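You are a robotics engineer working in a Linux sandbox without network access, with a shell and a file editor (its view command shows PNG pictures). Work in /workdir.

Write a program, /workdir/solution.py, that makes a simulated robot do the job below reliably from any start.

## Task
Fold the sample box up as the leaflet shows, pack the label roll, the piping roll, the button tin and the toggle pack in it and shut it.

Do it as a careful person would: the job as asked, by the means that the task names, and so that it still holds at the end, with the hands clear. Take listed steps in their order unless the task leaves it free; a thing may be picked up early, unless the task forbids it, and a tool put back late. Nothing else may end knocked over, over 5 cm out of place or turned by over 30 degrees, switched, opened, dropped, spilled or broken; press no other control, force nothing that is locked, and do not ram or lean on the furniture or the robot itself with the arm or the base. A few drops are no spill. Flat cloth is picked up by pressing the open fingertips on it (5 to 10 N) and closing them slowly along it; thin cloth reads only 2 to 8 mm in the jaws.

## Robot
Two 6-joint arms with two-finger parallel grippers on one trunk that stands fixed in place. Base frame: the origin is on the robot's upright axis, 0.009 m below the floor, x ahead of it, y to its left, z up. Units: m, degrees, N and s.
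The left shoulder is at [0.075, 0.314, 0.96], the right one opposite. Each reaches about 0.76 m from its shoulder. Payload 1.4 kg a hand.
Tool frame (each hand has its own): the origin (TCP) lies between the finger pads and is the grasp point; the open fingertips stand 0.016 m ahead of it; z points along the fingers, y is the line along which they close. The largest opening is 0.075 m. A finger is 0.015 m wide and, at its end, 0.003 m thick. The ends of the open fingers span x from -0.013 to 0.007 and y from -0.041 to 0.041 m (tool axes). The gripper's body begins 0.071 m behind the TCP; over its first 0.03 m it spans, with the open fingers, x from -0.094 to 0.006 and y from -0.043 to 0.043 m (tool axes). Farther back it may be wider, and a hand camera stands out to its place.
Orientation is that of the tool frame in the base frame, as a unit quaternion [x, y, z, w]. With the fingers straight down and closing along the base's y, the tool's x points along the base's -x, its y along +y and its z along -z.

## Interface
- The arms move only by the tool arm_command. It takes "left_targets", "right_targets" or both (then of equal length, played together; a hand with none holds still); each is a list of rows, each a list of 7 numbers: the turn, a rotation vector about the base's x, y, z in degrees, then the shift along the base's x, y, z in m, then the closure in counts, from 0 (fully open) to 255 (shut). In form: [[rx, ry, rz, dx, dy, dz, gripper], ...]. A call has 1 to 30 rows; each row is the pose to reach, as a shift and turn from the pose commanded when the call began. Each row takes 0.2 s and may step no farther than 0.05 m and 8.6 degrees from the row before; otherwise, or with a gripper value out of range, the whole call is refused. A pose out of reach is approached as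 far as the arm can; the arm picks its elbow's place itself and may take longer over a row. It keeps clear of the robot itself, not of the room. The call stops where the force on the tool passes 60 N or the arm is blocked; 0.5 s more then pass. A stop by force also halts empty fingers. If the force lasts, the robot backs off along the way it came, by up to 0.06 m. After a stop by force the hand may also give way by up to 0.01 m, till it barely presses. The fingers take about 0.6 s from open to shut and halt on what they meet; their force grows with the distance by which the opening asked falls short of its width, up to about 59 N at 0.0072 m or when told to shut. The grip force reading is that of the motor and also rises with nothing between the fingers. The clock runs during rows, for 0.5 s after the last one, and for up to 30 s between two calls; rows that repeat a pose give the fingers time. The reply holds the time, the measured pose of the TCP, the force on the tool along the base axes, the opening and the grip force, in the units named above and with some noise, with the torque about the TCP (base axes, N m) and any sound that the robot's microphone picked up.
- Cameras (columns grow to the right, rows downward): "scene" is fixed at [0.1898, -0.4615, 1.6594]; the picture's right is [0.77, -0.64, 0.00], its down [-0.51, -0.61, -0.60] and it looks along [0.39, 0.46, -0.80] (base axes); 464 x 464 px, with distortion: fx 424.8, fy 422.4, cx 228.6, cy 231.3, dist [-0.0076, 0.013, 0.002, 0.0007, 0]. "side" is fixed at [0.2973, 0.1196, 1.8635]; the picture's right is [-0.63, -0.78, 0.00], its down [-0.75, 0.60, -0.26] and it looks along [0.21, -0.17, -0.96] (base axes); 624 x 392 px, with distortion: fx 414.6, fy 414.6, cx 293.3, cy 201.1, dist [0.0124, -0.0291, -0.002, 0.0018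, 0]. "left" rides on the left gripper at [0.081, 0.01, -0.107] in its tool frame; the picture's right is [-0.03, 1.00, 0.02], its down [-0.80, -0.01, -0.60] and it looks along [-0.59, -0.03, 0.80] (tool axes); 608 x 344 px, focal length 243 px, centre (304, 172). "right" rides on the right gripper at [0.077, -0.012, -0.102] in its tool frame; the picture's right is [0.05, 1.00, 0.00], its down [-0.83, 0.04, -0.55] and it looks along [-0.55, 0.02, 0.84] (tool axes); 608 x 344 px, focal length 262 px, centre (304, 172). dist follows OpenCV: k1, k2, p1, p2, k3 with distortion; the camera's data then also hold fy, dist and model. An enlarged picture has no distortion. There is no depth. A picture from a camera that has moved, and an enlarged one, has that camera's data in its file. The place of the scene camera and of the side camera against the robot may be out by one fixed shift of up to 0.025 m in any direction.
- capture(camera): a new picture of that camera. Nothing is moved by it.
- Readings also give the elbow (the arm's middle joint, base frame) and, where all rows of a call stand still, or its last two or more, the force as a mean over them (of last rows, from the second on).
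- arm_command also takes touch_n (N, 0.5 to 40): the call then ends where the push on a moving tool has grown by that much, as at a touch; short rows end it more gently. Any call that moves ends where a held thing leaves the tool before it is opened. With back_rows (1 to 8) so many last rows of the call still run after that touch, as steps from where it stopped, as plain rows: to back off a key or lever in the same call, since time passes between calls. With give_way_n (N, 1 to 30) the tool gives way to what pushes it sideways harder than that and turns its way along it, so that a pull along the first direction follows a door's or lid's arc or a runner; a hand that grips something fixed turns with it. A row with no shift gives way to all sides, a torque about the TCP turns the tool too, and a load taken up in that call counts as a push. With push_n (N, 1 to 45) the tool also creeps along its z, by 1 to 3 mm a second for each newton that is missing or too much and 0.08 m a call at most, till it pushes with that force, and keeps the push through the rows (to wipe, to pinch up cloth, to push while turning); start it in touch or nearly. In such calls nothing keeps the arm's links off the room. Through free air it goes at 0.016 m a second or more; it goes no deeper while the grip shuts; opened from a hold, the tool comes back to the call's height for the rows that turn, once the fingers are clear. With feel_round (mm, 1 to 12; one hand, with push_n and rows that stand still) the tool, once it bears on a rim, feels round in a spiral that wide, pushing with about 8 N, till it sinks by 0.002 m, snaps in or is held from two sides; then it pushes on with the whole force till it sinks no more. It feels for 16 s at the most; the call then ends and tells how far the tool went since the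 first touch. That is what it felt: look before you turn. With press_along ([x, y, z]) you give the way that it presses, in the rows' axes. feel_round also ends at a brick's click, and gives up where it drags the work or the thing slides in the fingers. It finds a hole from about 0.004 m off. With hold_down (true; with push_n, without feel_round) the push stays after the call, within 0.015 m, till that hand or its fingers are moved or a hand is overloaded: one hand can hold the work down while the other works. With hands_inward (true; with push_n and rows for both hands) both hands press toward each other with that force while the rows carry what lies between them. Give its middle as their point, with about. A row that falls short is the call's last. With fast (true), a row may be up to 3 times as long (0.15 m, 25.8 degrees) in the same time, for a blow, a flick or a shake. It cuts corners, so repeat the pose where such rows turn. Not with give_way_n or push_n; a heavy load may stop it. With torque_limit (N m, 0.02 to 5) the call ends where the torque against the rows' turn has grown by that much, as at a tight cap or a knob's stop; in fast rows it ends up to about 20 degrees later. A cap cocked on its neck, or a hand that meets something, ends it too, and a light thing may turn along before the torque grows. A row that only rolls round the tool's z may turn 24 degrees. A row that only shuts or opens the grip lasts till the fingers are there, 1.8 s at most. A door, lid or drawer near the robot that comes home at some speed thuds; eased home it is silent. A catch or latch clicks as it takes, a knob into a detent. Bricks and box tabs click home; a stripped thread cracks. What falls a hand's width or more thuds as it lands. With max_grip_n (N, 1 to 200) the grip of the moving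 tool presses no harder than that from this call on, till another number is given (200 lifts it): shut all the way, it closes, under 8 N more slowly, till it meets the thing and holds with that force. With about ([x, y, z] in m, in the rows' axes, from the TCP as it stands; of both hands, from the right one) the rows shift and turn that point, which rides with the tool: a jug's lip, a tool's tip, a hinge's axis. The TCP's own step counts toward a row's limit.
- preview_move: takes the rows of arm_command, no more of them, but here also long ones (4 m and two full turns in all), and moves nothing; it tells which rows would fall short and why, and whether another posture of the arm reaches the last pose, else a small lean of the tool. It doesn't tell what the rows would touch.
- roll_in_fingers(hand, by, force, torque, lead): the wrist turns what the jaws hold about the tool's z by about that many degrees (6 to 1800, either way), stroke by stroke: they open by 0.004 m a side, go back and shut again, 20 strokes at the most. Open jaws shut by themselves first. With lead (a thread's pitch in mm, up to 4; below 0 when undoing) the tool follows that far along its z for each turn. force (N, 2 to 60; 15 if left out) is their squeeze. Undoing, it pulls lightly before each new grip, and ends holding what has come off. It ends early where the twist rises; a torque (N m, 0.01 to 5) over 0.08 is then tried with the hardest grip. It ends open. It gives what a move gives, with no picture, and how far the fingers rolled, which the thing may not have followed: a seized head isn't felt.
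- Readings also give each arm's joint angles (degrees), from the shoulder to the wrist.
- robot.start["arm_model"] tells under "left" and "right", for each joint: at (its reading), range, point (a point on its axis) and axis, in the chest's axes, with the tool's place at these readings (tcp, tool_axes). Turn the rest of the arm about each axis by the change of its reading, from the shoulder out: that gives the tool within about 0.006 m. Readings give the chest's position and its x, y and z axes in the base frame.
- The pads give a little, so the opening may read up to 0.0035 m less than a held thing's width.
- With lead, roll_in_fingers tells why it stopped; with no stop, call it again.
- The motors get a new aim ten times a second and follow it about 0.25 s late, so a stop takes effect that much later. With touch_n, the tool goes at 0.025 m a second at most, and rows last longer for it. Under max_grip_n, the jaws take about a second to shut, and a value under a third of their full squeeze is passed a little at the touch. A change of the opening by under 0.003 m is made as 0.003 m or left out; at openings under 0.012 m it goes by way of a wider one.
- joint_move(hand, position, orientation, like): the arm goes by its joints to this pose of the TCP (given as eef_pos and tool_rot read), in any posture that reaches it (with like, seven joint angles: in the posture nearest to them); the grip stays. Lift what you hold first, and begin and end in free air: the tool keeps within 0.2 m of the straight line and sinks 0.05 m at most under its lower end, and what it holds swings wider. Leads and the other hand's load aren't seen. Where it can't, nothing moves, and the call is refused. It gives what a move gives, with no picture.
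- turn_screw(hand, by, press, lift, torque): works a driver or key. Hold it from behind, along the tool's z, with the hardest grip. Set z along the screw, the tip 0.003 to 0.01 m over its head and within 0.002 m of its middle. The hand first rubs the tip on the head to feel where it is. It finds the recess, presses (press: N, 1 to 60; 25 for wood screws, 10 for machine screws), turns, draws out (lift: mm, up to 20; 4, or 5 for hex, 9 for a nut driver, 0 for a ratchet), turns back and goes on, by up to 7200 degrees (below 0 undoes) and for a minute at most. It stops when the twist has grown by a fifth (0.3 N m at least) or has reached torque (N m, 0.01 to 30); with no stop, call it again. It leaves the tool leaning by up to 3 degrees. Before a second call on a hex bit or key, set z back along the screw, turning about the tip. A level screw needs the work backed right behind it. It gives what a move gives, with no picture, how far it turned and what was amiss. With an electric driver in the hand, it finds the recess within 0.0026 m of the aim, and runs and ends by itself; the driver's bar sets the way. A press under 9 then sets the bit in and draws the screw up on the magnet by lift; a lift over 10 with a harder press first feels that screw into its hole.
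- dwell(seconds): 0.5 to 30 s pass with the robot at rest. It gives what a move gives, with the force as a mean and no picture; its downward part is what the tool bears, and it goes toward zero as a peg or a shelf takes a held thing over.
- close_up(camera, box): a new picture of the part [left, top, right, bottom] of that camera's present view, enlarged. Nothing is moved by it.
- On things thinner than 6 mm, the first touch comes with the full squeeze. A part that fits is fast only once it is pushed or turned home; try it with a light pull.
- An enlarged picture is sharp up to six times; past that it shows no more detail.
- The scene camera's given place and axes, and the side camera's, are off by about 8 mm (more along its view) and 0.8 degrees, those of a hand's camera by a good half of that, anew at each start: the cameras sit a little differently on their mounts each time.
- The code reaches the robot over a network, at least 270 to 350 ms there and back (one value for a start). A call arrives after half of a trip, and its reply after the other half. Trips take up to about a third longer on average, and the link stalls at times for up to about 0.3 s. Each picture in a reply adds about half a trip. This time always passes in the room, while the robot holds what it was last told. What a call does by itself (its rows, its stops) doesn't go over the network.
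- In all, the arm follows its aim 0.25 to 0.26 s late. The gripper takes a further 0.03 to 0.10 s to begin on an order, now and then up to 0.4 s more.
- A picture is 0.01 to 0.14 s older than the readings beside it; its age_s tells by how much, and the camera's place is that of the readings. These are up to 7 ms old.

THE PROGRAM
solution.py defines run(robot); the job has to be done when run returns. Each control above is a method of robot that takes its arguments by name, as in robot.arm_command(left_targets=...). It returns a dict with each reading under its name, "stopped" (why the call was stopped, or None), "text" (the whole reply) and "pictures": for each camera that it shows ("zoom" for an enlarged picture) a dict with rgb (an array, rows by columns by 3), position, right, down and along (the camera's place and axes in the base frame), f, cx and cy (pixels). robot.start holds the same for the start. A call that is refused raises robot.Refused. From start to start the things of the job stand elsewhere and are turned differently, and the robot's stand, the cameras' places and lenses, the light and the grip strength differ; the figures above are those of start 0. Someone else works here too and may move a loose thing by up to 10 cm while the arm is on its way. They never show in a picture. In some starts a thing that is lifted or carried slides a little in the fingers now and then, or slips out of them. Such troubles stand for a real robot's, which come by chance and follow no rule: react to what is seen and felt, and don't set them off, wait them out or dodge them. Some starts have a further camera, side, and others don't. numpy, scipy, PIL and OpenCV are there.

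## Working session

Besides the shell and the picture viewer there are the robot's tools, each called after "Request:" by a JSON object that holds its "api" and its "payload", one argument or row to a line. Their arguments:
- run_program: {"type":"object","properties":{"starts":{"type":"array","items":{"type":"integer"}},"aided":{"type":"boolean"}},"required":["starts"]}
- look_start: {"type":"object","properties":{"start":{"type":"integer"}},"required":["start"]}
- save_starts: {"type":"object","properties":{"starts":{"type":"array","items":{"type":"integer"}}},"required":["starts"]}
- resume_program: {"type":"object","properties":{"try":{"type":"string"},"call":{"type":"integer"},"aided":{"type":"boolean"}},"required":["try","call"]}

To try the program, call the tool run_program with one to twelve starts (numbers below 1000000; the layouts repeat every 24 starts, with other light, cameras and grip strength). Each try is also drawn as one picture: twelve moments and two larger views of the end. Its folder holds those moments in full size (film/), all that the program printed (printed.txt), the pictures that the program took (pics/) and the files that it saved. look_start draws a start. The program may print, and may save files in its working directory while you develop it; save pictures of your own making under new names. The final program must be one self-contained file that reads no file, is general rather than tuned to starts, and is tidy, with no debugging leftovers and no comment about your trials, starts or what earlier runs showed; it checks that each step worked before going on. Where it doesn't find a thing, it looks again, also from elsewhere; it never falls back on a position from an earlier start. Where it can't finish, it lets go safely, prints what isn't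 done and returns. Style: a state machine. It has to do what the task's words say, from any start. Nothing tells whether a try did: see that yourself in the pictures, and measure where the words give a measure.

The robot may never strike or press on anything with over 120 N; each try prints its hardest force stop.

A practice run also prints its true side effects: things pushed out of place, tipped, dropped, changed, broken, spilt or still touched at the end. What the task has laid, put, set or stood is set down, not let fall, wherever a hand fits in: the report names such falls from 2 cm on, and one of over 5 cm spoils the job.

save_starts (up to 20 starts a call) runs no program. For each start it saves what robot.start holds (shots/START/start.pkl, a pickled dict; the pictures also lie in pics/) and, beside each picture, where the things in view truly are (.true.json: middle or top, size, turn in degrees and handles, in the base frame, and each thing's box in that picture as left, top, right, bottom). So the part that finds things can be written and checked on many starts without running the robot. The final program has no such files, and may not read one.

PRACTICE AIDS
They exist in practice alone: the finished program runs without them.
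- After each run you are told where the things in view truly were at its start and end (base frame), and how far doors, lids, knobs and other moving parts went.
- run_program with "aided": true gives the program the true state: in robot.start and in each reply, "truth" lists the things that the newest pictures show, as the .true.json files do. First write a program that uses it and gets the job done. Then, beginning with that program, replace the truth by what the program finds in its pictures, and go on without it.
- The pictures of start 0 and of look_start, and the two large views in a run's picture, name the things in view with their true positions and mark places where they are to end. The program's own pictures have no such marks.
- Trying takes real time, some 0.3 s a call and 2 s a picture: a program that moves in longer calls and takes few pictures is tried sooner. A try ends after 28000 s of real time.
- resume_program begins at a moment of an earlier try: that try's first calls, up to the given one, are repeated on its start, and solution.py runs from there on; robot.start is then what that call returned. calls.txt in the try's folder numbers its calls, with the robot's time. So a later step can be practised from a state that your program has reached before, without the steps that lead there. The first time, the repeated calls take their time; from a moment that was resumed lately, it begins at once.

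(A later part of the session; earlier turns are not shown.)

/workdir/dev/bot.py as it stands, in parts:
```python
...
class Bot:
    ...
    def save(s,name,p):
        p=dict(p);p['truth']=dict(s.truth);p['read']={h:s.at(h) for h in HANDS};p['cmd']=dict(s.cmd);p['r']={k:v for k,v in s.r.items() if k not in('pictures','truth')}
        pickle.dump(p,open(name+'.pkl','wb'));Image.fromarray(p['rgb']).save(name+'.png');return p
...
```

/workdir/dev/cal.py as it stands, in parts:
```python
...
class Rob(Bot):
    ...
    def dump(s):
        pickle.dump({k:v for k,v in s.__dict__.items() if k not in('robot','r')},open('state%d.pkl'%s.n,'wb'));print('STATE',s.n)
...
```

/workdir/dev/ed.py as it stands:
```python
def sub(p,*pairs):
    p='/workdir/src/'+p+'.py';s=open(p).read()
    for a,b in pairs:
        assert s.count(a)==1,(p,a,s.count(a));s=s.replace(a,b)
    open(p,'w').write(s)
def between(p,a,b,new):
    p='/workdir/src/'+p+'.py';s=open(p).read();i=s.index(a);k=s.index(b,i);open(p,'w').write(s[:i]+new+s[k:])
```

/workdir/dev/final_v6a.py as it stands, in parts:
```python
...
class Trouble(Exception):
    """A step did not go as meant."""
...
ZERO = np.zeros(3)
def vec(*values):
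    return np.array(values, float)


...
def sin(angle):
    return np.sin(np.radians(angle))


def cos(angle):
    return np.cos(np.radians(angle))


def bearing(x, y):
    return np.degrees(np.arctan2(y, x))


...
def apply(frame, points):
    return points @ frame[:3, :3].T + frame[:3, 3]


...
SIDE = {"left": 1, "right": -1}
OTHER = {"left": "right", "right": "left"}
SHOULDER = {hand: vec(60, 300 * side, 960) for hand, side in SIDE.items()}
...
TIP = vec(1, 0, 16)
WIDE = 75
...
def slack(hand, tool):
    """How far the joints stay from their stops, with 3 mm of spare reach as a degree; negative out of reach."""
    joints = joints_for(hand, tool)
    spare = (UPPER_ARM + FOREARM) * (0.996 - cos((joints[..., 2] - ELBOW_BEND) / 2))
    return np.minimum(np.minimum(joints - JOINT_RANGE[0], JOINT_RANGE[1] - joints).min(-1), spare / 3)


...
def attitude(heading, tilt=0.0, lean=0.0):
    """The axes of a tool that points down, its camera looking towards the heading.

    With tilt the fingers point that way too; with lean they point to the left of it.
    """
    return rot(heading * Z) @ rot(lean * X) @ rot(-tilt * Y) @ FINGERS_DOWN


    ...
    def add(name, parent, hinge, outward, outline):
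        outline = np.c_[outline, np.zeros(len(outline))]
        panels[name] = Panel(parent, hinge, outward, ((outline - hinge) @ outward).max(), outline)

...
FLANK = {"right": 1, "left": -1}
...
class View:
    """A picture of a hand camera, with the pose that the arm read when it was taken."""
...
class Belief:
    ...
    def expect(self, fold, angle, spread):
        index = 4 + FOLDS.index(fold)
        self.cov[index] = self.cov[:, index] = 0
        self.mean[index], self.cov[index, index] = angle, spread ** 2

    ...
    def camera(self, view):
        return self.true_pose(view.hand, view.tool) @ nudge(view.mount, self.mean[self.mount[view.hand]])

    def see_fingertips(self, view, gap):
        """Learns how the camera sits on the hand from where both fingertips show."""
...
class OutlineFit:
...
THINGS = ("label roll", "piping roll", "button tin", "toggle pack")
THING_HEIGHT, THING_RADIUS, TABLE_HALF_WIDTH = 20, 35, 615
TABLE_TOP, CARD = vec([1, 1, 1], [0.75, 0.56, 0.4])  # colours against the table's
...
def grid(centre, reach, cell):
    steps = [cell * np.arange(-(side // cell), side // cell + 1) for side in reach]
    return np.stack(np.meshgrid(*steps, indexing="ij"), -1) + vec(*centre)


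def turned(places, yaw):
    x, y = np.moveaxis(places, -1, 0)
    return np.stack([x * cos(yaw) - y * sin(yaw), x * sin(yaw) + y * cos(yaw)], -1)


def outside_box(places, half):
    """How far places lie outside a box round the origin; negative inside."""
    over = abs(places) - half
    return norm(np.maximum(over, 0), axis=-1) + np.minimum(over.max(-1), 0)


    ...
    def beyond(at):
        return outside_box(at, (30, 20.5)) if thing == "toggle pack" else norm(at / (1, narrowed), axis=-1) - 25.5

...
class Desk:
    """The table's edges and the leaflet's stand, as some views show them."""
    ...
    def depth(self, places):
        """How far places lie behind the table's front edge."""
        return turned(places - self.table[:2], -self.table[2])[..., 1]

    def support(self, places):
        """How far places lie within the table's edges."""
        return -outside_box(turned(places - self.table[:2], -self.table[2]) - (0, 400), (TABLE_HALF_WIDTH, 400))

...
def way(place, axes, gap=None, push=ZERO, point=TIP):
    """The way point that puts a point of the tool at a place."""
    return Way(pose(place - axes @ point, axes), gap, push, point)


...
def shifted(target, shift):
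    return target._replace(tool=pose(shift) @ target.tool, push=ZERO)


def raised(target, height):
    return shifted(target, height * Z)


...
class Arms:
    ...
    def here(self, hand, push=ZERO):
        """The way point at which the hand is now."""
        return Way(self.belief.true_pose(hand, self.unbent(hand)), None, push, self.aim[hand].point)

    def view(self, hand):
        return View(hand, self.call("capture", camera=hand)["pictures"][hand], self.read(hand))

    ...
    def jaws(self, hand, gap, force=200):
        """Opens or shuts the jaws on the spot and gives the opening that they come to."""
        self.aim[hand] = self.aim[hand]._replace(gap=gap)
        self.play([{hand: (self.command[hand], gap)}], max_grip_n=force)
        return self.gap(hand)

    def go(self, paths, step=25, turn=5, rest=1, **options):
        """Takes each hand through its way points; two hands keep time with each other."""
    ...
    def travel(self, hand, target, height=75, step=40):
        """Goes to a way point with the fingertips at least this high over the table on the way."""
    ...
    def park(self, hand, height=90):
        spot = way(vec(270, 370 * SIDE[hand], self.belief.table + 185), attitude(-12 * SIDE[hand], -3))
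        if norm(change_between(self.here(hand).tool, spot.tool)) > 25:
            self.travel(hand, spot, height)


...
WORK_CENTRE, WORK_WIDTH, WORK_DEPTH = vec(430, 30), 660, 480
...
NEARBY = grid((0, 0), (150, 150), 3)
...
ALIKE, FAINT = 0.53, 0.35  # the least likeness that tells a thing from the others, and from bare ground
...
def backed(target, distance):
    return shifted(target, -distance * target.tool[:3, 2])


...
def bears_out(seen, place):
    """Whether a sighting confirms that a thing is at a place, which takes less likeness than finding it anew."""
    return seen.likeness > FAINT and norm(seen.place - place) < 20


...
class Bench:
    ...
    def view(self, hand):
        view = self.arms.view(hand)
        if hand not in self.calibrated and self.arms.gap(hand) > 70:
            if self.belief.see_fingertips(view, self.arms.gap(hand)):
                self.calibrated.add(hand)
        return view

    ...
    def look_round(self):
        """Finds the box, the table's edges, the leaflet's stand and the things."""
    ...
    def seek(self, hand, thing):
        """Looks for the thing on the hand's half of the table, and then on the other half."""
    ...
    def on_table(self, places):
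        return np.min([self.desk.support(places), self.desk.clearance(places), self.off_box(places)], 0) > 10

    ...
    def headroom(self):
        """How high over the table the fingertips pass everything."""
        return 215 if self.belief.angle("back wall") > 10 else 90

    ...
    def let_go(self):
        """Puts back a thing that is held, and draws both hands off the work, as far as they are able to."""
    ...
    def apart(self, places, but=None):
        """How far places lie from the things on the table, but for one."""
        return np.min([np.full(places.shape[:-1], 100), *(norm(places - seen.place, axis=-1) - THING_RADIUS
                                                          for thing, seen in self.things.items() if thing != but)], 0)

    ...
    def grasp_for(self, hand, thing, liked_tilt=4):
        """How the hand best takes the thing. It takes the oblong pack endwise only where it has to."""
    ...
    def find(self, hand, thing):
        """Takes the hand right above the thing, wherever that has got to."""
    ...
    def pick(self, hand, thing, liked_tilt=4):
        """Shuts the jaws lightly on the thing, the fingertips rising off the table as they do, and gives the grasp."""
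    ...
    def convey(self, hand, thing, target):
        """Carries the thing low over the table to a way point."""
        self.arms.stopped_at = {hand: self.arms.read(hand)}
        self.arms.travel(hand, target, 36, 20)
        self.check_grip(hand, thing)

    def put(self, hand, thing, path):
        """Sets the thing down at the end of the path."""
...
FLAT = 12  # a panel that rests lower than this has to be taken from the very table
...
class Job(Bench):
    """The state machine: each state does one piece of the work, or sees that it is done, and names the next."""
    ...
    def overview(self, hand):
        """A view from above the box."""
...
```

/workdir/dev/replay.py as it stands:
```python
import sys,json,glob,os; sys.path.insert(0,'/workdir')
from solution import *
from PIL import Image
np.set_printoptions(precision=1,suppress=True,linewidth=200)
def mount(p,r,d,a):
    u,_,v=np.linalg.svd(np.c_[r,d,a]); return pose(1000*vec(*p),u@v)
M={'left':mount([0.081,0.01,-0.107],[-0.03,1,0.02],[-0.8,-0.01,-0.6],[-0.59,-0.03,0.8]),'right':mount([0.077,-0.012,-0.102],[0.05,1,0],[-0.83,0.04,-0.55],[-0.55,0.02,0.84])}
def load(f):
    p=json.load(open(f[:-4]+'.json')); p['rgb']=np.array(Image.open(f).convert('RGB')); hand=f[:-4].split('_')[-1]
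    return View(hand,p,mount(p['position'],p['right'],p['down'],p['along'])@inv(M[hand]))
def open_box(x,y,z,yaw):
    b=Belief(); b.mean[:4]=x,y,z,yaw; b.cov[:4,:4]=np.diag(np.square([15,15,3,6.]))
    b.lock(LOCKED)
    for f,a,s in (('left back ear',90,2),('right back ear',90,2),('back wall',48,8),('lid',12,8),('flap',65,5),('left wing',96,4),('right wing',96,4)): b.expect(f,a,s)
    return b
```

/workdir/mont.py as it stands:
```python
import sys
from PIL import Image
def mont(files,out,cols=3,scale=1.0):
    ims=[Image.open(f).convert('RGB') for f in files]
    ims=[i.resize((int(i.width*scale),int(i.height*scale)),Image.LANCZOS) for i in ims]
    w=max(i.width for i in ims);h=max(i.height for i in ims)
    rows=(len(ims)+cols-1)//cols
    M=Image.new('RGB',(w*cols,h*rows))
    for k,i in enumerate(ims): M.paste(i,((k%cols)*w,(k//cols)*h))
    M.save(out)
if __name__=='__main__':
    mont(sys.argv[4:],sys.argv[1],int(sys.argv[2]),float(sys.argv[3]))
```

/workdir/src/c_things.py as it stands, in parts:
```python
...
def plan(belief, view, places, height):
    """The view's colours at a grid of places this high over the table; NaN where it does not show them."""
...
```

```bash
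cd /workdir && python3 - <<'E'
import sys; sys.path[:0]=['dev']
from ed import sub
sub('c_things',
('''Sighting = namedtuple("Sighting", "likeness place yaw")
''','''FLAT, ON_EDGE, FACE_DOWN = range(3)  # how a thing lies
Sighting = namedtuple("Sighting", "likeness place yaw lie")
'''),
('def looks_of(thing, step):','def looks_of(thing, lie, step):'),
('''    if thing == "toggle pack":
        return product(range(0, 360, step)''','''    if thing == "toggle pack" or lie == ON_EDGE:
        return product(range(0, 360, step)'''),
('def portrait(thing, places,','def portrait(thing, lie, places,'),
('''    Its long side lies along x; its foot shows shifted against its top.
''','''    Its long side lies along x, and on its edge it faces along y; its foot shows shifted against its top.
'''),
('''    rim, white = beyond(places), (0.9, 0.88, 0.94)
    wall = np.min([beyond(places - part * foot) for part in np.linspace(0, 1, 6)], 0)
''','''    def upright(part):
        """How far across and above its middle the lines of sight pass a thing on its edge, so far towards its foot."""
        return (places - part * foot) * (1, 0) + (THING_HEIGHT * (1 - part) + beyond(ZERO[:2])) * vec(0, 1)

    if lie == ON_EDGE:
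        wall = np.min([np.maximum(beyond(upright(part)), abs(places[..., 1] - part * foot[1]) - 11.5)
                       for part in np.linspace(-1.4, 1, 13)], 0)
        face = upright((places[..., 1:] - 11.5) / max(foot[1], 0.1))
    else:
        wall = np.min([beyond(places - part * foot) for part in np.linspace(0, 1, 6)], 0)
        face = places
    rim, white = beyond(face), (0.9, 0.88, 0.94)
'''),
('outside_box(places + (0, 14)','outside_box(face + (0, 14)'),
('outside_box(places - (0, 5)','outside_box(face - (0, 5)'),
('''    for outside, colour in layers:
''','''    for outside, colour in layers[:1] if lie == FACE_DOWN else layers:
'''),
('def best_match(belief, view, thing, places,','def best_match(belief, view, thing, lie, places,'),
('''    for yaw, *look in looks_of(thing, round(3 * cell ** 2)):
        colours, mask = portrait(thing, turned(grid((0, 0), (48, 48), cell), -yaw), turned(foot, -yaw), ground, *look)
''','''    for yaw, *look in looks_of(thing, lie, round(3 * cell ** 2)):
        around = turned(grid((0, 0), (48, 48), cell), -yaw)
        colours, mask = portrait(thing, lie, around, turned(foot, -yaw), ground, *look)
'''),
('places[best], yaw))','places[best], yaw, lie))'),
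('def sight(belief, views, thing, places, allowed=lambda places: True, grounds=(TABLE_TOP,)):','def sight(belief, views, thing, lie, places, allowed, grounds):'),
('best_match(belief, view, thing, places, allowed(places)','best_match(belief, view, thing, lie, places, allowed(places)'),
('for (_, place, _), view, ground in','for (_, place, *_), view, ground in'),
('best_match(belief, view, thing, place + near','best_match(belief, view, thing, lie, place + near'))
sub('e_bench',
('''        self.things, self.taken_at, self.packed = {}, {}, {}
''','''        self.things, self.taken_at, self.packed, self.fallen = {}, {}, {}, set()
'''),
('''    def spot(self, thing, views):
''','''    def recognise(self, thing, views, places, allowed=lambda places: True, grounds=(TABLE_TOP,)):
        """The best sighting of the thing. One that has fallen may lie on another face."""
        def unclaimed(places):
            return allowed(places) & (self.apart(places, thing) > 0)

        best = flat = sight(self.belief, views, thing, FLAT, places, allowed, grounds)
        for lie in (ON_EDGE, FACE_DOWN) if thing in self.fallen else ():
            seen = sight(self.belief, views, thing, lie, places, unclaimed, grounds)
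            elsewhere = flat.likeness > ALIKE and norm(seen.place - flat.place) > THING_RADIUS
            if seen.likeness > max(ALIKE, best.likeness) and not elsewhere:
                best = seen
        return best

    def spot(self, thing, views):
'''),
('''        seen = sight(self.belief, views, thing, grid((430, 0), (330, 660), 3),
                     lambda places''','''        seen = self.recognise(thing, views, grid((430, 0), (330, 660), 3),
                              lambda places'''),
('        _, place, yaw = self.things[thing]\n','        _, place, yaw, _ = self.things[thing]\n'),
('''        """Takes the hand right above the thing, wherever that has got to."""
        for _ in range(4):
''','''        """Takes the hand right above the thing, wherever that has got to, and sees that it lies flat."""
        for _ in range(6):
'''),
('''            seen = sight(self.belief, [self.view(hand)], thing, known + NEARBY, self.on_table, (TABLE_TOP, CARD))
            if bears_out(seen, known):
                self.things[thing] = seen
                return
            self.things[thing] = seen if seen.likeness > ALIKE else self.seek(hand, thing)
            self.arms.park(OTHER[hand], self.headroom())
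        raise Trouble(f"the {thing} is not where it was seen")
''','''            seen = self.recognise(thing, [self.view(hand)], known + NEARBY, self.on_table, (TABLE_TOP, CARD))
            there = bears_out(seen, known)
            self.things[thing] = seen if there or seen.likeness > ALIKE else self.seek(hand, thing)
            if not there:
                self.arms.park(OTHER[hand], self.headroom())
            elif seen.lie == ON_EDGE:
                self.lay_flat(hand, thing)
            else:
                return
        raise Trouble(f"the {thing} is not where it was seen")

    def lay_flat(self, hand, thing):
        """Tips a thing over that has come down on its edge: face up, if there is room for it that way."""
        seen, middle = self.things[thing], self.grasp_for(hand, thing).target._replace(gap=0)
        onward = vec(sin(seen.yaw), -cos(seen.yaw))
        if not self.on_table(seen.place + 60 * onward) or self.apart(seen.place + 60 * onward, thing) < 0:
            onward = -onward
        path = [shifted(middle, vec(*by * onward, height)) for by, height in ((-36, 65), (-36, 14), (26, 40), (26, 65))]
        self.arms.travel(hand, path[0])
        self.arms.go({hand: path[1:]}, step=6)
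        self.things[thing] = seen._replace(place=seen.place + 36 * onward)
'''),
('''            self.things[thing] = self.things[thing]._replace(place=place)
            raise''','''            self.things[thing] = self.things[thing]._replace(place=place)
            self.fallen.add(thing)
            raise'''),
('''Sighting(1, apply(path[-1].tool, TIP)[:2], bearing(*path[-1].tool[:2, 0]))''','''Sighting(1, apply(path[-1].tool, TIP)[:2], bearing(*path[-1].tool[:2, 0]), FLAT)'''),
('''sight(self.belief, [self.view(hand)], thing, place + NEARBY)''','''self.recognise(thing, [self.view(hand)], place + NEARBY)'''))
sub('f_job',('''sight(belief, [self.overview("right")], thing, belief.mean[:2] + NEARBY''','''self.recognise(thing, [self.overview("right")], belief.mean[:2] + NEARBY'''))
sub('z_dev',("print(D.n,'SIGHT',thing,'%.2f'%r.likeness,r.place,","print(D.n,'SIGHT',thing,'%.2f'%r.likeness,'lie',r.lie,r.yaw,r.place,"),
("return globals()[o[1]](*o[2])","return globals()[o[1]](*(o[2]+[0])[:4])"))
E
cat > src/z_exp.py <<'E'
def exp(self):
    self.look_round()
    a=self.arms
    def T(t):
        u=D.truth[t];return '%s z%.0f tilt%s yaw%s'%(np.round(1000*vec(*u['centre'][:2])),1000*u['centre'][2]-self.belief.table,u.get('tilt'),u.get('yaw'))
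    def stand(h,t):
        a.park(OTHER[h]);p=vec(380,380*SIDE[h]);hd=bearing(*p-SHOULDER[h][:2]);z=self.belief.table
        g=self.pick(h,t)
        if t=='toggle pack':
            self.convey(h,t,way(vec(*p,z+50),attitude(hd+90*SIDE[h],g.tilt)))
            w=max((way(vec(*p,z+27),attitude(hd+90*SIDE[h],g.tilt,l)) for l in(68,-68)),key=lambda w:slack(h,w.tool))
        else:
            w=way(vec(*p,z+5),attitude(hd,g.tilt));self.put(h,t,[raised(w,30),w])
            w=way(vec(*p,z+5),attitude(hd,-25),WIDE);a.travel(h,backed(w,40),40);a.go({h:[raised(w,2)]},step=10);a.jaws(h,0,14)
            a.go({h:[raised(a.here(h),40)]});w=way(vec(*p,z+27),attitude(hd,50))
        a.go({h:[raised(w,25),w]},step=10);self.taken_at.clear();a.jaws(h,WIDE if t!='toggle pack' else 50);a.go({h:[backed(w,45),raised(backed(w,45),60)]},step=6)
        self.things[t]=self.things[t]._replace(place=p);self.fallen.add(t)
    _lay=self.lay_flat
    def lay(h,t):
        print(' lay',self.things[t],T(t))
        if D.flip: self.things[t]=self.things[t]._replace(yaw=self.things[t].yaw+180)
        _lay(h,t)
    self.lay_flat=lay
    for t in('button tin','toggle pack'):
        h='left' if self.things[t].place[1]>0 else 'right'
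        for D.flip in(0,1):
            try:
                stand(h,t);s=self.seek(h,t);print(t,h,D.n,'seek',s,T(t));self.things[t]=s
                self.find(h,t);print(' found',D.n,self.things[t],T(t))
                if D.flip: s=self.seek(h,t);print(' seek',D.n,s,T(t))
            except Trouble as e: print(t,D.n,e,T(t));self.let_go()
    del self.lay_flat
Job.exp=exp
E
grep -n "fake_sight\|Sighting" dev/fuzz*.py | cut -c1-260; ./build final; awk 'length>120' solution.py
cat > /tmp/t1.py <<'E'
import sys; sys.path.insert(0,'/workdir/dev')
from replay import *
import time
d='/workdir/runs/142_start5039'
class R: start={h+k:v for h in SIDE for k,v in (('_tool_rot',[0,1,0,0]),('_eef_pos',[.3,0,1]))}
fs=[f for f in sorted(glob.glob(d+'/pics/*.png')) if not os.path.basename(f).startswith('000')][:12]
it=iter([load(f) for f in fs]); j=Job(R); j.arms.park=lambda *a:None
def vf(hand,*a):
    v=next(it)
    if hand not in j.calibrated: j.belief.see_fingertips(v,75); j.calibrated.add(hand)
    return v
j.view_from=vf; j.look_round(); print(j.things, j.belief.table)
j.belief.mean[[0,1,3]]=403,4,-50
for f in FLANK: j.belief.expect(f+' side',90,2)
t='button tin'
for ns,pl,gr in (([568],vec(340,320)+NEARBY,(TABLE_TOP,CARD)),([571],None,0),([573],None,0),([571,573,575],None,0),([578,580,582],None,0)):
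    vs=[load(glob.glob(d+'/pics/%d_*.png'%n)[0]) for n in ns]
    for lie in range(3):
        t0=time.time()
        s=sight(j.belief,vs,t,lie,grid((430,0),(330,660),3) if pl is None else pl,lambda p:j.on_table(p)&(j.desk.depth(p)<WORK_DEPTH),gr or (TABLE_TOP,))
        print(ns,s,'%.1fs'%(time.time()-t0))
E
OMP_NUM_THREADS=1 python3 /tmp/t1.py
```

```text
dev/fuzz.py:40:def fake_sight(b,views,thing,places,allowed=lambda p:True,grounds=None):
dev/fuzz.py:44:        return Sighting(.45 if 'find' in stack()[:3] and off>25 and W.rng.random()<.6 else .8,p,yaw)
dev/fuzz.py:45:    return Sighting(.2,(lo+hi)/2,0)
dev/fuzz.py:46:S.sight=fake_sight
dev/fuzz.py:87:        j.things={t:Sighting(.8,mv(p),rng.uniform(0,360)) for t,p in zip(THINGS,rng.permutation([s.place for s in j.things.values()]))}
{'label roll': Sighting(likeness=np.float64(0.6729452320691609), place=array([ 527., -246.]), yaw=0, lie=12), 'piping roll': Sighting(likeness=np.float64(0.920901736993904), place=array([ 387., -152.]), yaw=0, lie=12), 'button tin': Sighting(likeness=np.float64(0.8148375438965089), place=array([389., 304.]), yaw=0, lie=12), 'toggle pack': Sighting(likeness=np.float64(0.7988314654627805), place=array([520., 396.]), yaw=210, lie=12)} 746.5818281233342
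[568] Sighting(likeness=np.float64(0.26767604623394525), place=array([351., 322.]), yaw=0, lie=0) 0.1s
[568] Sighting(likeness=np.float64(0.5152142462669824), place=array([326., 326.]), yaw=252, lie=1) 4.7s
[568] Sighting(likeness=np.float64(0.47070717920372424), place=array([349., 323.]), yaw=0, lie=2) 0.1s
[571] Sighting(likeness=np.float64(0.30559265907751887), place=array([347., 322.]), yaw=0, lie=0) 0.1s
[571] Sighting(likeness=np.float64(0.37865919370484824), place=array([581.,  85.]), yaw=258, lie=1) 2.7s
[571] Sighting(likeness=np.float64(0.48306938423498264), place=array([601.,  71.]), yaw=0, lie=2) 0.1s
[573] Sighting(likeness=np.float64(0.19919989690596734), place=array([311., -77.]), yaw=0, lie=0) 0.1s
[573] Sighting(likeness=np.float64(0.5759369892976914), place=array([338., 341.]), yaw=180, lie=1) 2.7s
[573] Sighting(likeness=np.float64(0.4661163109336932), place=array([345., 340.]), yaw=0, lie=2) 0.1s
[571, 573, 575] Sighting(likeness=np.float64(0.30559265907751887), place=array([347., 322.]), yaw=0, lie=0) 0.2s
[571, 573, 575] Sighting(likeness=np.float64(0.5759369892976914), place=array([338., 341.]), yaw=180, lie=1) 8.1s
[571, 573, 575] Sighting(likeness=np.float64(0.5248697528039958), place=array([ 512., -293.]), yaw=0, lie=2) 0.2s
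[578, 580, 582] Sighting(likeness=np.float64(0.17599851970896757), place=array([ 418., -271.]), yaw=0, lie=0) 0.3s
[578, 580, 582] Sighting(likeness=np.float64(0.5555706912631274), place=array([356., 275.]), yaw=45, lie=1) 7.5s
[578, 580, 582] Sighting(likeness=np.float64(0.6087932444419468), place=array([411., 119.]), yaw=0, lie=2) 0.2s
```

```bash
cd /workdir && sed -i 's/\bFLAT\b/FACE_UP/g' src/c_things.py src/e_bench.py && grep -n "\bFLAT\b\|FACE_UP" src/*.py | cut -c1-110 && ./build final && sed -i '/^for ns,pl/,$d' /tmp/t1.py && cat >> /tmp/t1.py <<'E'
import pickle; pickle.dump((j.belief,j.desk,j.things),open('/tmp/j5039.pkl','wb'))
ims=[]
for n in (568,571,573,587,593,596):
    v=load(glob.glob(d+'/pics/%d_*.png'%n)[0]); p=vec(346,319)
    c=np.nan_to_num(plan(j.belief,v,p+grid((0,0),(60,60),1),20))
    cam=j.belief.camera(v)[:3,3]; foot=(cam[:2]-p)*20/(cam[2]-j.belief.table); print(n,cam-[*p,j.belief.table],foot)
    yaw=15; q=portrait(t,1,turned(grid((0,0),(60,60),1),-yaw),turned(foot,-yaw),TABLE_TOP,1,1)[0]
    ims.append(np.vstack([c,q]))
    if n in(568,571): 
        np.set_printoptions(precision=2); print(c[20:101:6,60].T); print(c[60,20:101:6].T)
Image.fromarray(cv2.resize(np.clip(np.hstack(ims)*190,0,255).astype(np.uint8),None,fx=2,fy=2)).save('/tmp/m.png')
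E
OMP_NUM_THREADS=1 python3 /tmp/t1.py | tail -n +2
```

```text
src/c_things.py:6:FACE_UP, ON_EDGE, FACE_DOWN = range(3)  # how a thing lies
src/e_bench.py:90:        best = flat = sight(self.belief, views, thing, FACE_UP, places, allowed, grounds)
src/e_bench.py:437:        self.things[thing] = Sighting(1, apply(path[-1].tool, TIP)[:2], bearing(*path[-1].t
src/f_job.py:5:FLAT = 12  # a panel that rests lower than this has to be taken from the very table
src/f_job.py:311:        if angle < FLAT:
src/f_job.py:326:        if angle < FLAT:
568 [-97.8  -7.3 178.8] [-10.9  -0.8]
[[0.78 0.7  0.53 0.39 0.36 0.38 0.46 0.67 0.65 0.5  0.53 0.45 0.86 0.87]
 [0.79 0.71 0.55 0.42 0.39 0.41 0.46 0.65 0.63 0.48 0.51 0.45 0.87 0.88]
 [0.78 0.7  0.53 0.5  0.49 0.49 0.52 0.7  0.68 0.52 0.55 0.47 0.86 0.87]]
[[0.84 0.81 0.8  0.77 1.05 1.08 1.01 0.39 0.41 0.58 0.63 0.68 0.72 0.  ]
 [0.85 0.81 0.81 0.77 1.01 1.05 0.97 0.42 0.45 0.59 0.65 0.69 0.73 0.  ]
 [0.84 0.81 0.8  0.77 1.09 1.12 1.05 0.51 0.55 0.58 0.64 0.69 0.73 0.  ]]
571 [-93.8   24.32 316.29] [-5.93  1.54]
[[0.92 0.85 0.74 0.46 0.37 0.41 0.56 0.79 0.92 0.8  0.57 0.82 0.93 0.96]
 [0.92 0.85 0.73 0.49 0.42 0.44 0.56 0.76 0.88 0.77 0.55 0.82 0.92 0.96]
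 [0.92 0.85 0.73 0.54 0.54 0.56 0.66 0.85 0.96 0.83 0.57 0.82 0.92 0.96]]
[[0.96 0.92 0.89 0.86 1.22 1.22 1.17 0.49 0.44 0.51 0.62 0.69 0.77 0.86]
 [0.95 0.91 0.88 0.84 1.18 1.18 1.12 0.51 0.48 0.53 0.62 0.69 0.77 0.86]
 [0.96 0.91 0.89 0.86 1.28 1.28 1.22 0.63 0.62 0.57 0.62 0.69 0.77 0.86]]
573 [-84.78  83.61 316.56] [-5.36  5.28]
587 [-129.63 -127.8   344.9 ] [-7.52 -7.41]
593 [-97.96  -7.1  177.19] [-11.06  -0.8 ]
596 [-92.97  25.92 316.88] [-5.87  1.64]
```

View /tmp/m.png

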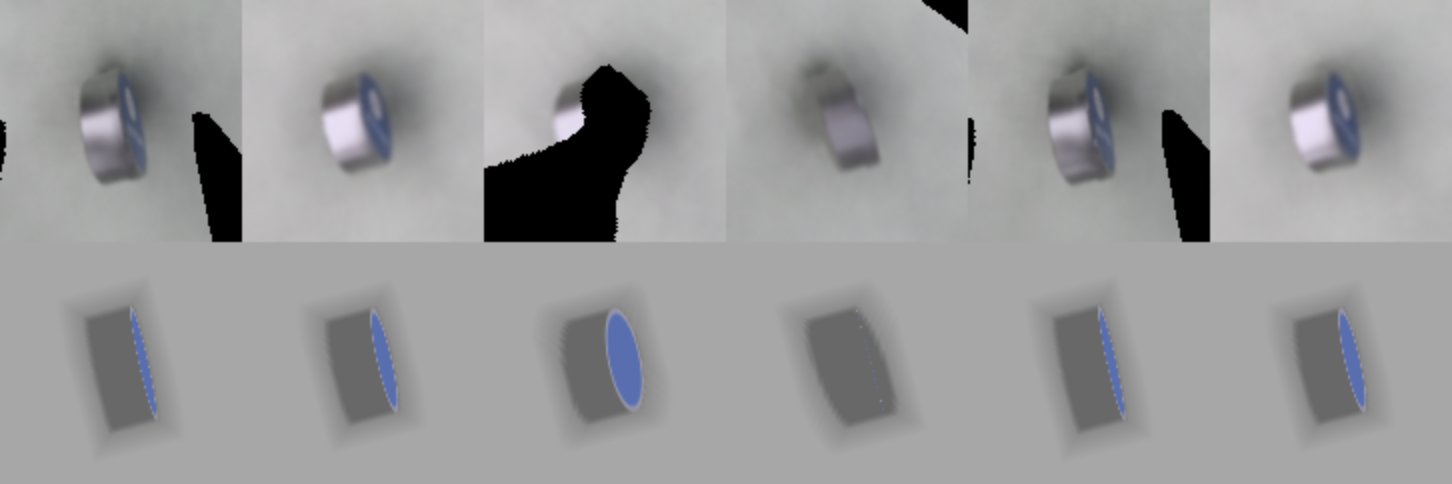

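```bash
cd /workdir && python3 - <<'E'
import sys; sys.path[:0]=['dev']
from ed import sub
sub('c_things',
('''    rim, white = beyond(face), (0.9, 0.88, 0.94)
''','''    rim, white = beyond(face), (0.9, 0.88, 0.94)
    metal, blue = ((0.55, 0.55, 0.55), (0.47, 0.58, 0.92)) if lie == FACE_UP else ((0.75, 0.72, 0.78), (0.4, 0.46, 0.62))
'''),
('[(wall, (0.55, 0.55, 0.55)), (rim, white), (rim + 2, (0.47, 0.58, 0.92))]','[(wall, metal), (rim, white), (rim + 2, blue)]'),
('''def tones(colours):
    return np.sqrt(colours) @ vec([0.3, 2, 0], [0.3, -2, -2], [0.3, 0, 2])


''',''),
('''    """The place of the grid at which the view looks most like the thing."""
''','''    """The place of the grid at which the view looks most like the thing. Bare metal is told by its hue."""
    def tones(colours):
        brightness = 0.06 if thing == "button tin" and lie != FACE_UP else 0.3
        return np.sqrt(colours) @ vec([brightness, 2, 0], [brightness, -2, -2], [brightness, 0, 2])

'''))
E
./build final; cat > /tmp/t2.py <<'E'
import sys; sys.path.insert(0,'/workdir/dev')
from replay import *
import time,pickle
d='/workdir/runs/142_start5039'
class R: start={h+k:v for h in SIDE for k,v in (('_tool_rot',[0,1,0,0]),('_eef_pos',[.3,0,1]))}
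j=Job(R); j.belief,j.desk,j.things=pickle.load(open('/tmp/j5039.pkl','rb')); t='button tin'
for ns,pl,gr in (([568],vec(340,320)+NEARBY,(TABLE_TOP,CARD)),([593],vec(340,320)+NEARBY,(TABLE_TOP,CARD)),([571],None,0),([573],None,0),([575],None,0),([587],None,0),([578,580,582],None,0)):
    vs=[load(glob.glob(d+'/pics/%d_*.png'%n)[0]) for n in ns]
    for lie in (1,2):
        t0=time.time()
        s=sight(j.belief,vs,t,lie,grid((430,0),(330,660),3) if pl is None else pl,lambda p:j.on_table(p)&(j.desk.depth(p)<WORK_DEPTH)&(j.apart(p,t)>0),gr or (TABLE_TOP,))
        print(ns,lie,'%.2f'%s.likeness,s.place,s.yaw,'%.1fs'%(time.time()-t0),'sup %.0f'%j.desk.support(s.place))
E
OMP_NUM_THREADS=1 python3 /tmp/t2.py
```

```text
[568] 1 0.71 [348. 314.] 18 5.4s sup 174
[568] 2 0.41 [359. 323.] 0 0.1s sup 187
[593] 1 0.73 [347. 314.] 18 5.3s sup 173
[593] 2 0.41 [358. 324.] 0 0.1s sup 186
[571] 1 0.36 [209. 661.] 27 2.9s sup 10
[571] 2 0.15 [185. 657.] 0 0.1s sup 10
[573] 1 0.33 [350. 285.] 303 2.8s sup 171
[573] 2 0.23 [347. 277.] 0 0.1s sup 167
[575] 1 0.25 [ 522. -322.] 198 2.9s sup 198
[575] 2 0.20 [ 534. -336.] 0 0.1s sup 182
[587] 1 0.57 [354. 325.] 225 3.0s sup 182
[587] 2 0.41 [352. 338.] 0 0.1s sup 182
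[578, 580, 582] 1 0.54 [ 512. -301.] 0 9.2s sup 221
[578, 580, 582] 2 0.37 [ 518. -295.] 0 0.3s sup 225
```

```bash
cd /workdir && sed -i '/^for ns,pl/,$d' /tmp/t2.py && cat >> /tmp/t2.py <<'E'
for n in (571,573,575,587,596,598):
    v=load(glob.glob(d+'/pics/%d_*.png'%n)[0]); G=grid((430,0),(330,660),3); near=lambda p:norm(p-(346,319),axis=-1)<25
    a=best_match(j.belief,v,t,1,G,near(G),TABLE_TOP)
    f=sight(j.belief,[v],t,1,G,near,(TABLE_TOP,))
    b=best_match(j.belief,v,t,1,G,j.on_table(G)&(j.desk.depth(G)<WORK_DEPTH)&(j.apart(G,t)>0)&~near(G),TABLE_TOP)
    print(n,'coarse %.2f'%a.likeness,a.place,a.yaw,'fine %.2f'%f.likeness,f.place,f.yaw,'decoy %.2f'%b.likeness,b.place,'%.0f'%j.desk.support(b.place))
E
OMP_NUM_THREADS=1 python3 /tmp/t2.py
```

```text
571 coarse 0.39 [346. 318.] 324 fine 0.76 [347. 315.] 21 decoy 0.67 [187. 657.] 10
573 coarse 0.34 [337. 297.] 0 fine 0.30 [345. 295.] 135 decoy 0.37 [352. 285.] 173
575 coarse 0.27 [349. 312.] 27 fine 0.23 [346. 310.] 225 decoy 0.44 [ 517. -306.] 215
587 coarse 0.68 [352. 321.] 27 fine 0.57 [354. 325.] 225 decoy 0.46 [ 523. -306.] 214
596 coarse 0.41 [346. 318.] 324 fine 0.76 [346. 315.] 21 decoy 0.66 [187. 657.] 10
598 coarse 0.29 [337. 297.] 0 fine 0.27 [343. 295.] 135 decoy 0.33 [352. 282.] 173
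```

```bash
cd /workdir && python3 - <<'E'
import sys; sys.path[:0]=['dev']
from ed import sub
sub('e_bench',('return allowed(places) & (self.apart(places, thing) > 0)','return allowed(places) & (self.apart(places, thing) > 0) & (self.desk.support(places) > THING_RADIUS)'))
sub('c_things',('''    metal, blue = ((0.55, 0.55, 0.55), (0.47, 0.58, 0.92)) if lie == FACE_UP else ((0.75, 0.72, 0.78), (0.4, 0.46, 0.62))
''','''    metal = (0.55, 0.55, 0.55) if lie == FACE_UP else (0.75, 0.72, 0.78)
    blue = (0.47, 0.58, 0.92) if lie == FACE_UP else (0.4, 0.46, 0.62)
'''))
E
./build "ticks=1,state='exp'"
```

```text
(no output)
```

Request:
{"api": "run_program", "payload": {
  "starts": [53],
  "aided": true
}}

```text
start 53: the program ran to its end; ended at 362 s after 118 calls; force stops 0; side effects: none; picture: runs/149_start53/film.png
truly, at the start (base frame, m): sample box middle [0.415, -0.014, 0.74], turned -107.0 degrees; label roll middle [0.584, 0.181, 0.749]; sample box inside top [0.417, -0.014, 0.742], turned -107.0 degrees; piping roll middle [0.396, -0.407, 0.748]; button tin middle [0.453, 0.201, 0.749], turned -133.0 degrees; toggle pack middle [0.341, -0.236, 0.749], turned -10.0 degrees; sample box right front ear middle [0.29, -0.091, 0.74], turned to -0.0 degrees (shut 90.0, open 0.0); sample box right side middle [0.383, -0.119, 0.74], turned to 0.0 degrees (shut 90.0, open 0.0); sample box front wall middle [0.324, 0.013, 0.74], turned to -0.0 degrees (shut 90.0, open 0.0); sample box wall top middle [0.298, 0.021, 0.74], turned to -0.0 degrees (shut 90.0, open 0.0); sample box inner wall middle [0.273, 0.029, 0.74], turned to 0.0 degrees (shut 90.0, open 0.0); sample box right back ear middle [0.474, -0.146, 0.74], turned to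 0.0 degrees (shut 90.0, open 0.0); sample box back wall middle [0.506, -0.041, 0.74], turned to -0.0 degrees (shut 90.0, open 0.0); sample box left front ear middle [0.353, 0.119, 0.74], turned to -0.0 degrees (shut 90.0, open 0.0); sample box right lid wing middle [0.567, -0.163, 0.74], turned to 0.0 degrees (shut 90.0, open 0.0); sample box left side middle [0.447, 0.092, 0.74], turned to 0.0 degrees (shut 90.0, open 0.0)
truly, at the end (base frame, m): sample box middle [0.415, -0.014, 0.74], turned -107.0 degrees; label roll middle [0.584, 0.181, 0.749]; sample box inside top [0.417, -0.014, 0.742], turned -107.0 degrees; piping roll middle [0.396, -0.407, 0.748]; button tin middle [0.36, 0.368, 0.749], turned -49.0 degrees; toggle pack middle [0.337, -0.235, 0.749], turned -10.0 degrees; sample box left front ear middle [0.353, 0.119, 0.74], turned to -0.0 degrees (shut 90.0, open 0.0); sample box right side middle [0.383, -0.119, 0.74], turned to 0.0 degrees (shut 90.0, open 0.0); sample box right front ear middle [0.29, -0.091, 0.74], turned to -0.0 degrees (shut 90.0, open 0.0); sample box right back ear middle [0.474, -0.146, 0.74], turned to 0.0 degrees (shut 90.0, open 0.0); sample box left side middle [0.447, 0.092, 0.74], turned to 0.0 degrees (shut 90.0, open 0.0); sample box inner wall middle [0.273, 0.029, 0.74], turned to 0.0 degrees (shut 90.0, open 0.0); sample box wall top middle [0.298, 0.021, 0.74], turned to -0.0 degrees (shut 90.0, open 0.0); sample box front wall middle [0.324, 0.013, 0.74], turned to -0.0 degrees (shut 90.0, open 0.0); sample box right lid wing middle [0.567, -0.163, 0.74], turned to 0.0 degrees (shut 90.0, open 0.0); leaflet middle [0.703, -0.409, 0.872], turned -73.0 degrees
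truly, parts that move: sample box right front ear turns from 90 (shut) to 0 (open) degrees: -0 at the start, -0 to -0 on the way, -0 at the end; sample box right side turns from 90 (shut) to 0 (open) degrees: 0 at the start, 0 to 0 on the way, 0 at the end; sample box front wall turns from 90 (shut) to 0 (open) degrees: -0 at the start, -0 to -0 on the way, -0 at the end; sample box wall top turns from 90 (shut) to 0 (open) degrees: -0 at the start, -0 to -0 on the way, -0 at the end; sample box inner wall turns from 90 (shut) to 0 (open) degrees: 0 at the start, 0 to 0 on the way, 0 at the end; sample box right back ear turns from 90 (shut) to 0 (open) degrees: 0 at the start, 0 to 0 on the way, 0 at the end; sample box back wall turns from 90 (shut) to 0 (open) degrees: -0 at the start, -0 to -0 on the way, -0 at the end; sample box left front ear turns from 90 (shut) to 0 (open) degrees: -0 at the start, -0 to -0 on the way, -0 at the end
button tin 58 the button tin is not to be seen [387. 376.] z25 tilt82 yaw-81.0
 lay Sighting(likeness=np.float64(0.7042804793067752), place=array([373., 381.]), yaw=105, lie=1) [387. 376.] z25 tilt82 yaw-81.0
 lay Sighting(likeness=np.float64(0.8235509901187887), place=array([341.2, 372.7]), yaw=270, lie=1) [360. 368.] z10 tilt180 yaw-49.0
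 lay Sighting(likeness=np.float64(0.8090844668488603), place=array([341.2, 372.7]), yaw=270, lie=1) [360. 368.] z10 tilt180 yaw-49.0
 lay Sighting(likeness=np.float64(0.8173942729684441), place=array([340.2, 372.7]), yaw=270, lie=1) [360. 368.] z10 tilt180 yaw-49.0
button tin 81 the button tin is not where it was seen [360. 368.] z10 tilt180 yaw-49.0
toggle pack 94 the right hand cannot reach its work [ 383. -384.] z53 tilt0 yaw-105.0
toggle pack 109 the right hand cannot reach its work [ 384. -384.] z56 tilt1 yaw-105.0
```

```bash
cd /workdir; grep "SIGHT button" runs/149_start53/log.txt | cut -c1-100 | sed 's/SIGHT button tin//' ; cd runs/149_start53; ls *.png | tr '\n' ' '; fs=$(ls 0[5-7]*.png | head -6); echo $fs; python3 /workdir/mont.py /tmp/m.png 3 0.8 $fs
```

```text
26  0.85 lie 0 0 [438. 204.] [-15.   3.]
28  0.70 lie 0 0 [438. 205.] [-15.   4.]
51  0.53 lie 0 0 [370. 378.] [-17.   2.]
51  0.33 lie 1 78 [357.  88.] [ -30. -288.]
51  0.24 lie 2 0 [ 272. -216.] [-115. -592.]
58  0.41 lie 0 0 [359. 377.] [-28.   1.]
58  0.39 lie 1 252 [333.  16.] [ -54. -360.]
58  0.24 lie 2 0 [380. 437.] [-7. 61.]
63  0.57 lie 0 0 [370. 380.] [-17.   4.]
63  0.70 lie 1 105 [373. 381.] [-14.   5.]
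63  0.46 lie 2 0 [376. 382.] [-11.   6.]
67  0.29 lie 0 0 [343.2 371.7] [-16.8   3.7]
67  0.82 lie 1 270 [341.2 372.7] [-18.8   4.7]
67  0.73 lie 2 0 [352.2 373.7] [-7.8  5.7]
71  0.24 lie 0 0 [345.2 371.7] [-14.8   3.7]
71  0.72 lie 1 270 [339.2 370.7] [-20.8   2.7]
71  0.76 lie 2 0 [346.2 371.7] [-13.8   3.7]
73  0.28 lie 0 0 [343.2 372.7] [-16.8   4.7]
73  0.81 lie 1 270 [341.2 372.7] [-18.8   4.7]
73  0.72 lie 2 0 [351.2 373.7] [-8.8  5.7]
77  0.24 lie 0 0 [344.2 370.7] [-15.8   2.7]
77  0.71 lie 1 270 [338.2 370.7] [-21.8   2.7]
77  0.76 lie 2 0 [345.2 371.7] [-14.8   3.7]
79  0.29 lie 0 0 [343.2 372.7] [-16.8   4.7]
79  0.82 lie 1 270 [340.2 372.7] [-19.8   4.7]
79  0.72 lie 2 0 [351.2 374.7] [-8.8  6.7]
004.png 006.png 008.png 010.png 012.png 014.png 016.png 018.png 020.png 022.png 024.png 026.png 028.png 047.png 049.png 051.png 054.png 056.png 058.png 063.png 067.png 071.png 073.png 077.png 079.png 088.png 103.png film.png 051.png 054.png 056.png 058.png 063.png 067.png
```

```bash
cd /workdir/runs/149_start53; python3 /workdir/mont.py /tmp/m.png 3 0.8 047.png 049.png 051.png 063.png 067.png 071.png
```

```text
(no output)
```

View /tmp/m.png

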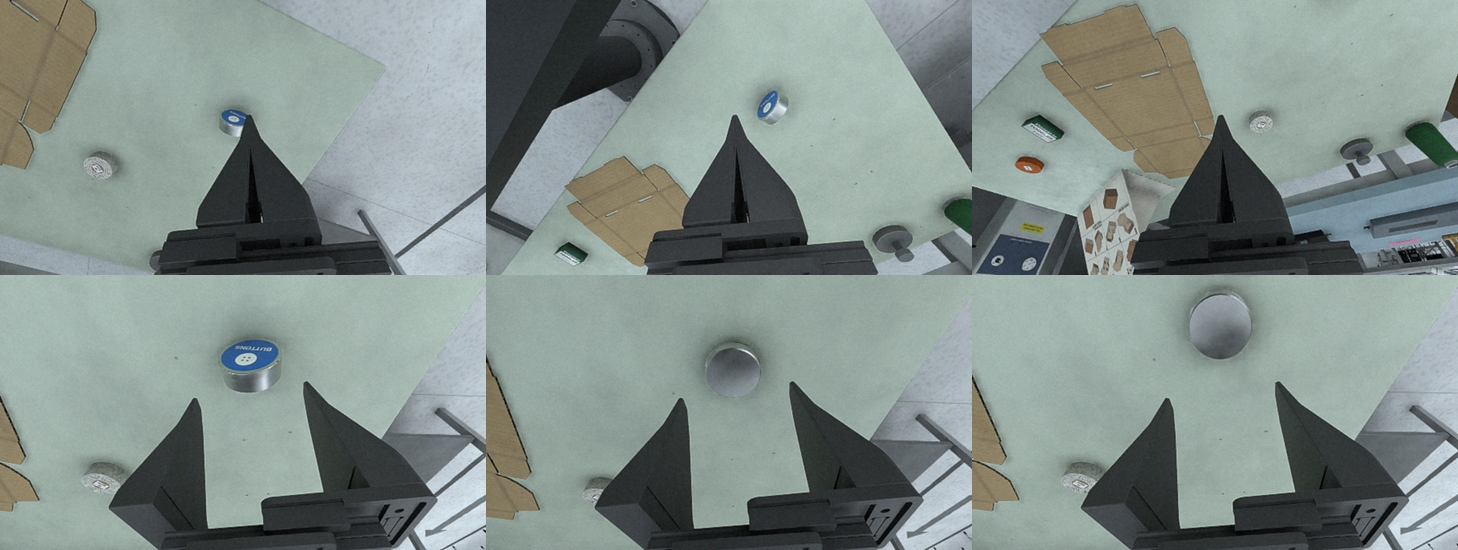

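```bash
cd /workdir && python3 - <<'E'
import sys; sys.path[:0]=['dev']
from ed import sub
sub('c_things',('''    if lie == ON_EDGE:
        wall = np.min''','''    if lie == ON_EDGE:
        foot = foot if foot.any() else vec(0, 4)
        wall = np.min'''))
sub('e_bench',
('''        self.things, self.taken_at, self.packed, self.fallen = {}, {}, {}, set()
''','''        self.things, self.taken_at, self.packed = {}, {}, {}
        self.fallen = {}  # the things that have slipped, and how often each has been tipped over since
'''),
('''            elsewhere = flat.likeness > ALIKE and norm(seen.place - flat.place) > THING_RADIUS
            if seen.likeness > max(ALIKE, best.likeness) and not elsewhere:
                best = seen
''','''            elsewhere = flat.likeness > ALIKE and norm(seen.place - flat.place) > THING_RADIUS
            doubt = 0.12 * self.fallen[thing] * (lie == ON_EDGE)
            if seen.likeness > max(ALIKE, best.likeness + doubt) and not elsewhere:
                best = seen
'''),
('(ON_EDGE, FACE_DOWN) if thing','(FACE_DOWN, ON_EDGE) if thing'),
('self.fallen.add(thing)','self.fallen[thing] = 0'))
sub('z_exp',('self.fallen.add(t)','self.fallen[t]=0'),
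('''            self.convey(h,t,way(vec(*p,z+50),attitude(hd+90*SIDE[h],g.tilt)))
            w=max((way(vec(*p,z+27),attitude(hd+90*SIDE[h],g.tilt,l)) for l in(68,-68)),key=lambda w:slack(h,w.tool))
''','''            self.convey(h,t,way(vec(*p,z+50),attitude(hd,g.tilt)))
            w=max((way(vec(*p,z+25),attitude(hd+d,g.tilt,(1-2*D.flip)*72)) for d in range(-40,41,10)),key=lambda w:slack(h,w.tool))
'''),
("for t in('button tin','toggle pack'):","for t in('toggle pack','button tin'):"))
E
./build final; OMP_NUM_THREADS=1 python3 /tmp/t2.py; cat > /tmp/t3.py <<'E'
import sys; sys.path.insert(0,'/workdir/dev')
from replay import *
import pickle
d='/workdir/runs/'+sys.argv[1]
class R: start={h+k:v for h in SIDE for k,v in (('_tool_rot',[0,1,0,0]),('_eef_pos',[.3,0,1]))}
def L(n):
    k=pickle.load(open(d+'/%03d.pkl'%n,'rb')); return View(k['hand'],k['p'],k['tool']),k
ns=sorted(int(os.path.basename(f)[:3]) for f in glob.glob(d+'/*.pkl'))
j=Job(R); j.belief.mean=L(ns[12])[1]['mean']; vs=[L(n)[0] for n in ns[:12]]; j.desk=Desk(j.belief,vs); j.things={t:j.spot(t,vs) for t in THINGS}
t=sys.argv[2]
for n in map(int,sys.argv[3:]):
    v,k=L(n); G=grid((430,0),(330,660),3); tp=1000*vec(*k['truth'][t]['centre'][:2]); near=lambda p:norm(p-tp,axis=-1)<35
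    for lie in range(3):
        a=best_match(j.belief,v,t,lie,G,near(G),TABLE_TOP); f=sight(j.belief,[v],t,lie,G,near,(TABLE_TOP,))
        ok=lambda G:j.on_table(G)&(j.desk.depth(G)<WORK_DEPTH)&(j.apart(G,t)>0)&(norm(G-tp,axis=-1)>60)&(j.desk.support(G)>35)
        b=best_match(j.belief,v,t,lie,G,ok(G),TABLE_TOP); c=sight(j.belief,[v],t,lie,G,ok,(TABLE_TOP,))
        print(n,'tilt',k['truth'][t].get('tilt'),'lie',lie,'coarse %.2f'%a.likeness,'fine %.2f'%f.likeness,(f.place-tp).round(),f.yaw,'decoy %.2f/%.2f'%(b.likeness,c.likeness),c.place)
for h in SIDE:
  p=vec(380,380*SIDE[h]);hd=bearing(*p-SHOULDER[h][:2]);print(h,[max(slack(h,way(vec(*p,765),attitude(hd+d,4,l)).tool) for d in range(-40,41,10)) for l in(72,-72)])
E
OMP_NUM_THREADS=1 python3 /tmp/t3.py 149_start53 'button tin' 47 49 63 67
```

```text
571 coarse 0.70 [349. 315.] 27 fine 0.78 [347. 315.] 21 decoy 0.35 [181. 654.] 12
573 coarse 0.21 [337. 297.] 324 fine 0.30 [345. 295.] 135 decoy 0.25 [343.  78.] 130
575 coarse 0.18 [355. 324.] 243 fine 0.23 [346. 309.] 225 decoy 0.30 [532.  -9.] 301
587 coarse 0.35 [352. 315.] 0 fine 0.57 [354. 325.] 225 decoy 0.27 [691. 114.] 321
596 coarse 0.69 [346. 315.] 27 fine 0.77 [346. 315.] 21 decoy 0.34 [184. 654.] 13
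598 coarse 0.17 [337. 297.] 324 fine 0.27 [343. 295.] 135 decoy 0.25 [328.  66.] 113
47 tilt 82 lie 0 coarse 0.48 fine 0.48 [-15.   1.] 0 decoy 0.22/0.16 [553.  98.]
47 tilt 82 lie 1 coarse 0.45 fine 0.58 [-11.  -1.] 96 decoy 0.36/0.34 [493. 119.]
47 tilt 82 lie 2 coarse 0.15 fine 0.14 [-14.   8.] 0 decoy 0.13/0.10 [662. 116.]
49 tilt 82 lie 0 coarse 0.52 fine 0.53 [-17.   2.] 0 decoy 0.30/0.39 [441.  12.]
49 tilt 82 lie 1 coarse 0.48 fine 0.65 [-14.   4.] 99 decoy 0.51/0.32 [356.  88.]
49 tilt 82 lie 2 coarse 0.18 fine 0.17 [-12.  -1.] 0 decoy 0.21/0.24 [ 272. -216.]
63 tilt 82 lie 0 coarse 0.55 fine 0.57 [-17.   4.] 0 decoy 0.21/0.25 [646.  54.]
63 tilt 82 lie 1 coarse 0.37 fine 0.59 [-13.   6.] 108 decoy 0.26/0.44 [580.  35.]
63 tilt 82 lie 2 coarse 0.12 fine 0.11 [-9.  6.] 0 decoy 0.10/0.12 [547. 123.]
67 tilt 180 lie 0 coarse 0.26 fine 0.29 [-17.   4.] 0 decoy 0.21/0.26 [643.  49.]
67 tilt 180 lie 1 coarse 0.39 fine 0.82 [-19.   4.] 270 decoy 0.31/0.42 [655.  34.]
67 tilt 180 lie 2 coarse 0.86 fine 0.73 [-8.  6.] 0 decoy 0.10/0.11 [546. 121.]
left [np.float64(20.713401451905668), np.float64(20.71340145190564)]
right [np.float64(20.71340145190564), np.float64(20.713401451905668)]
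```

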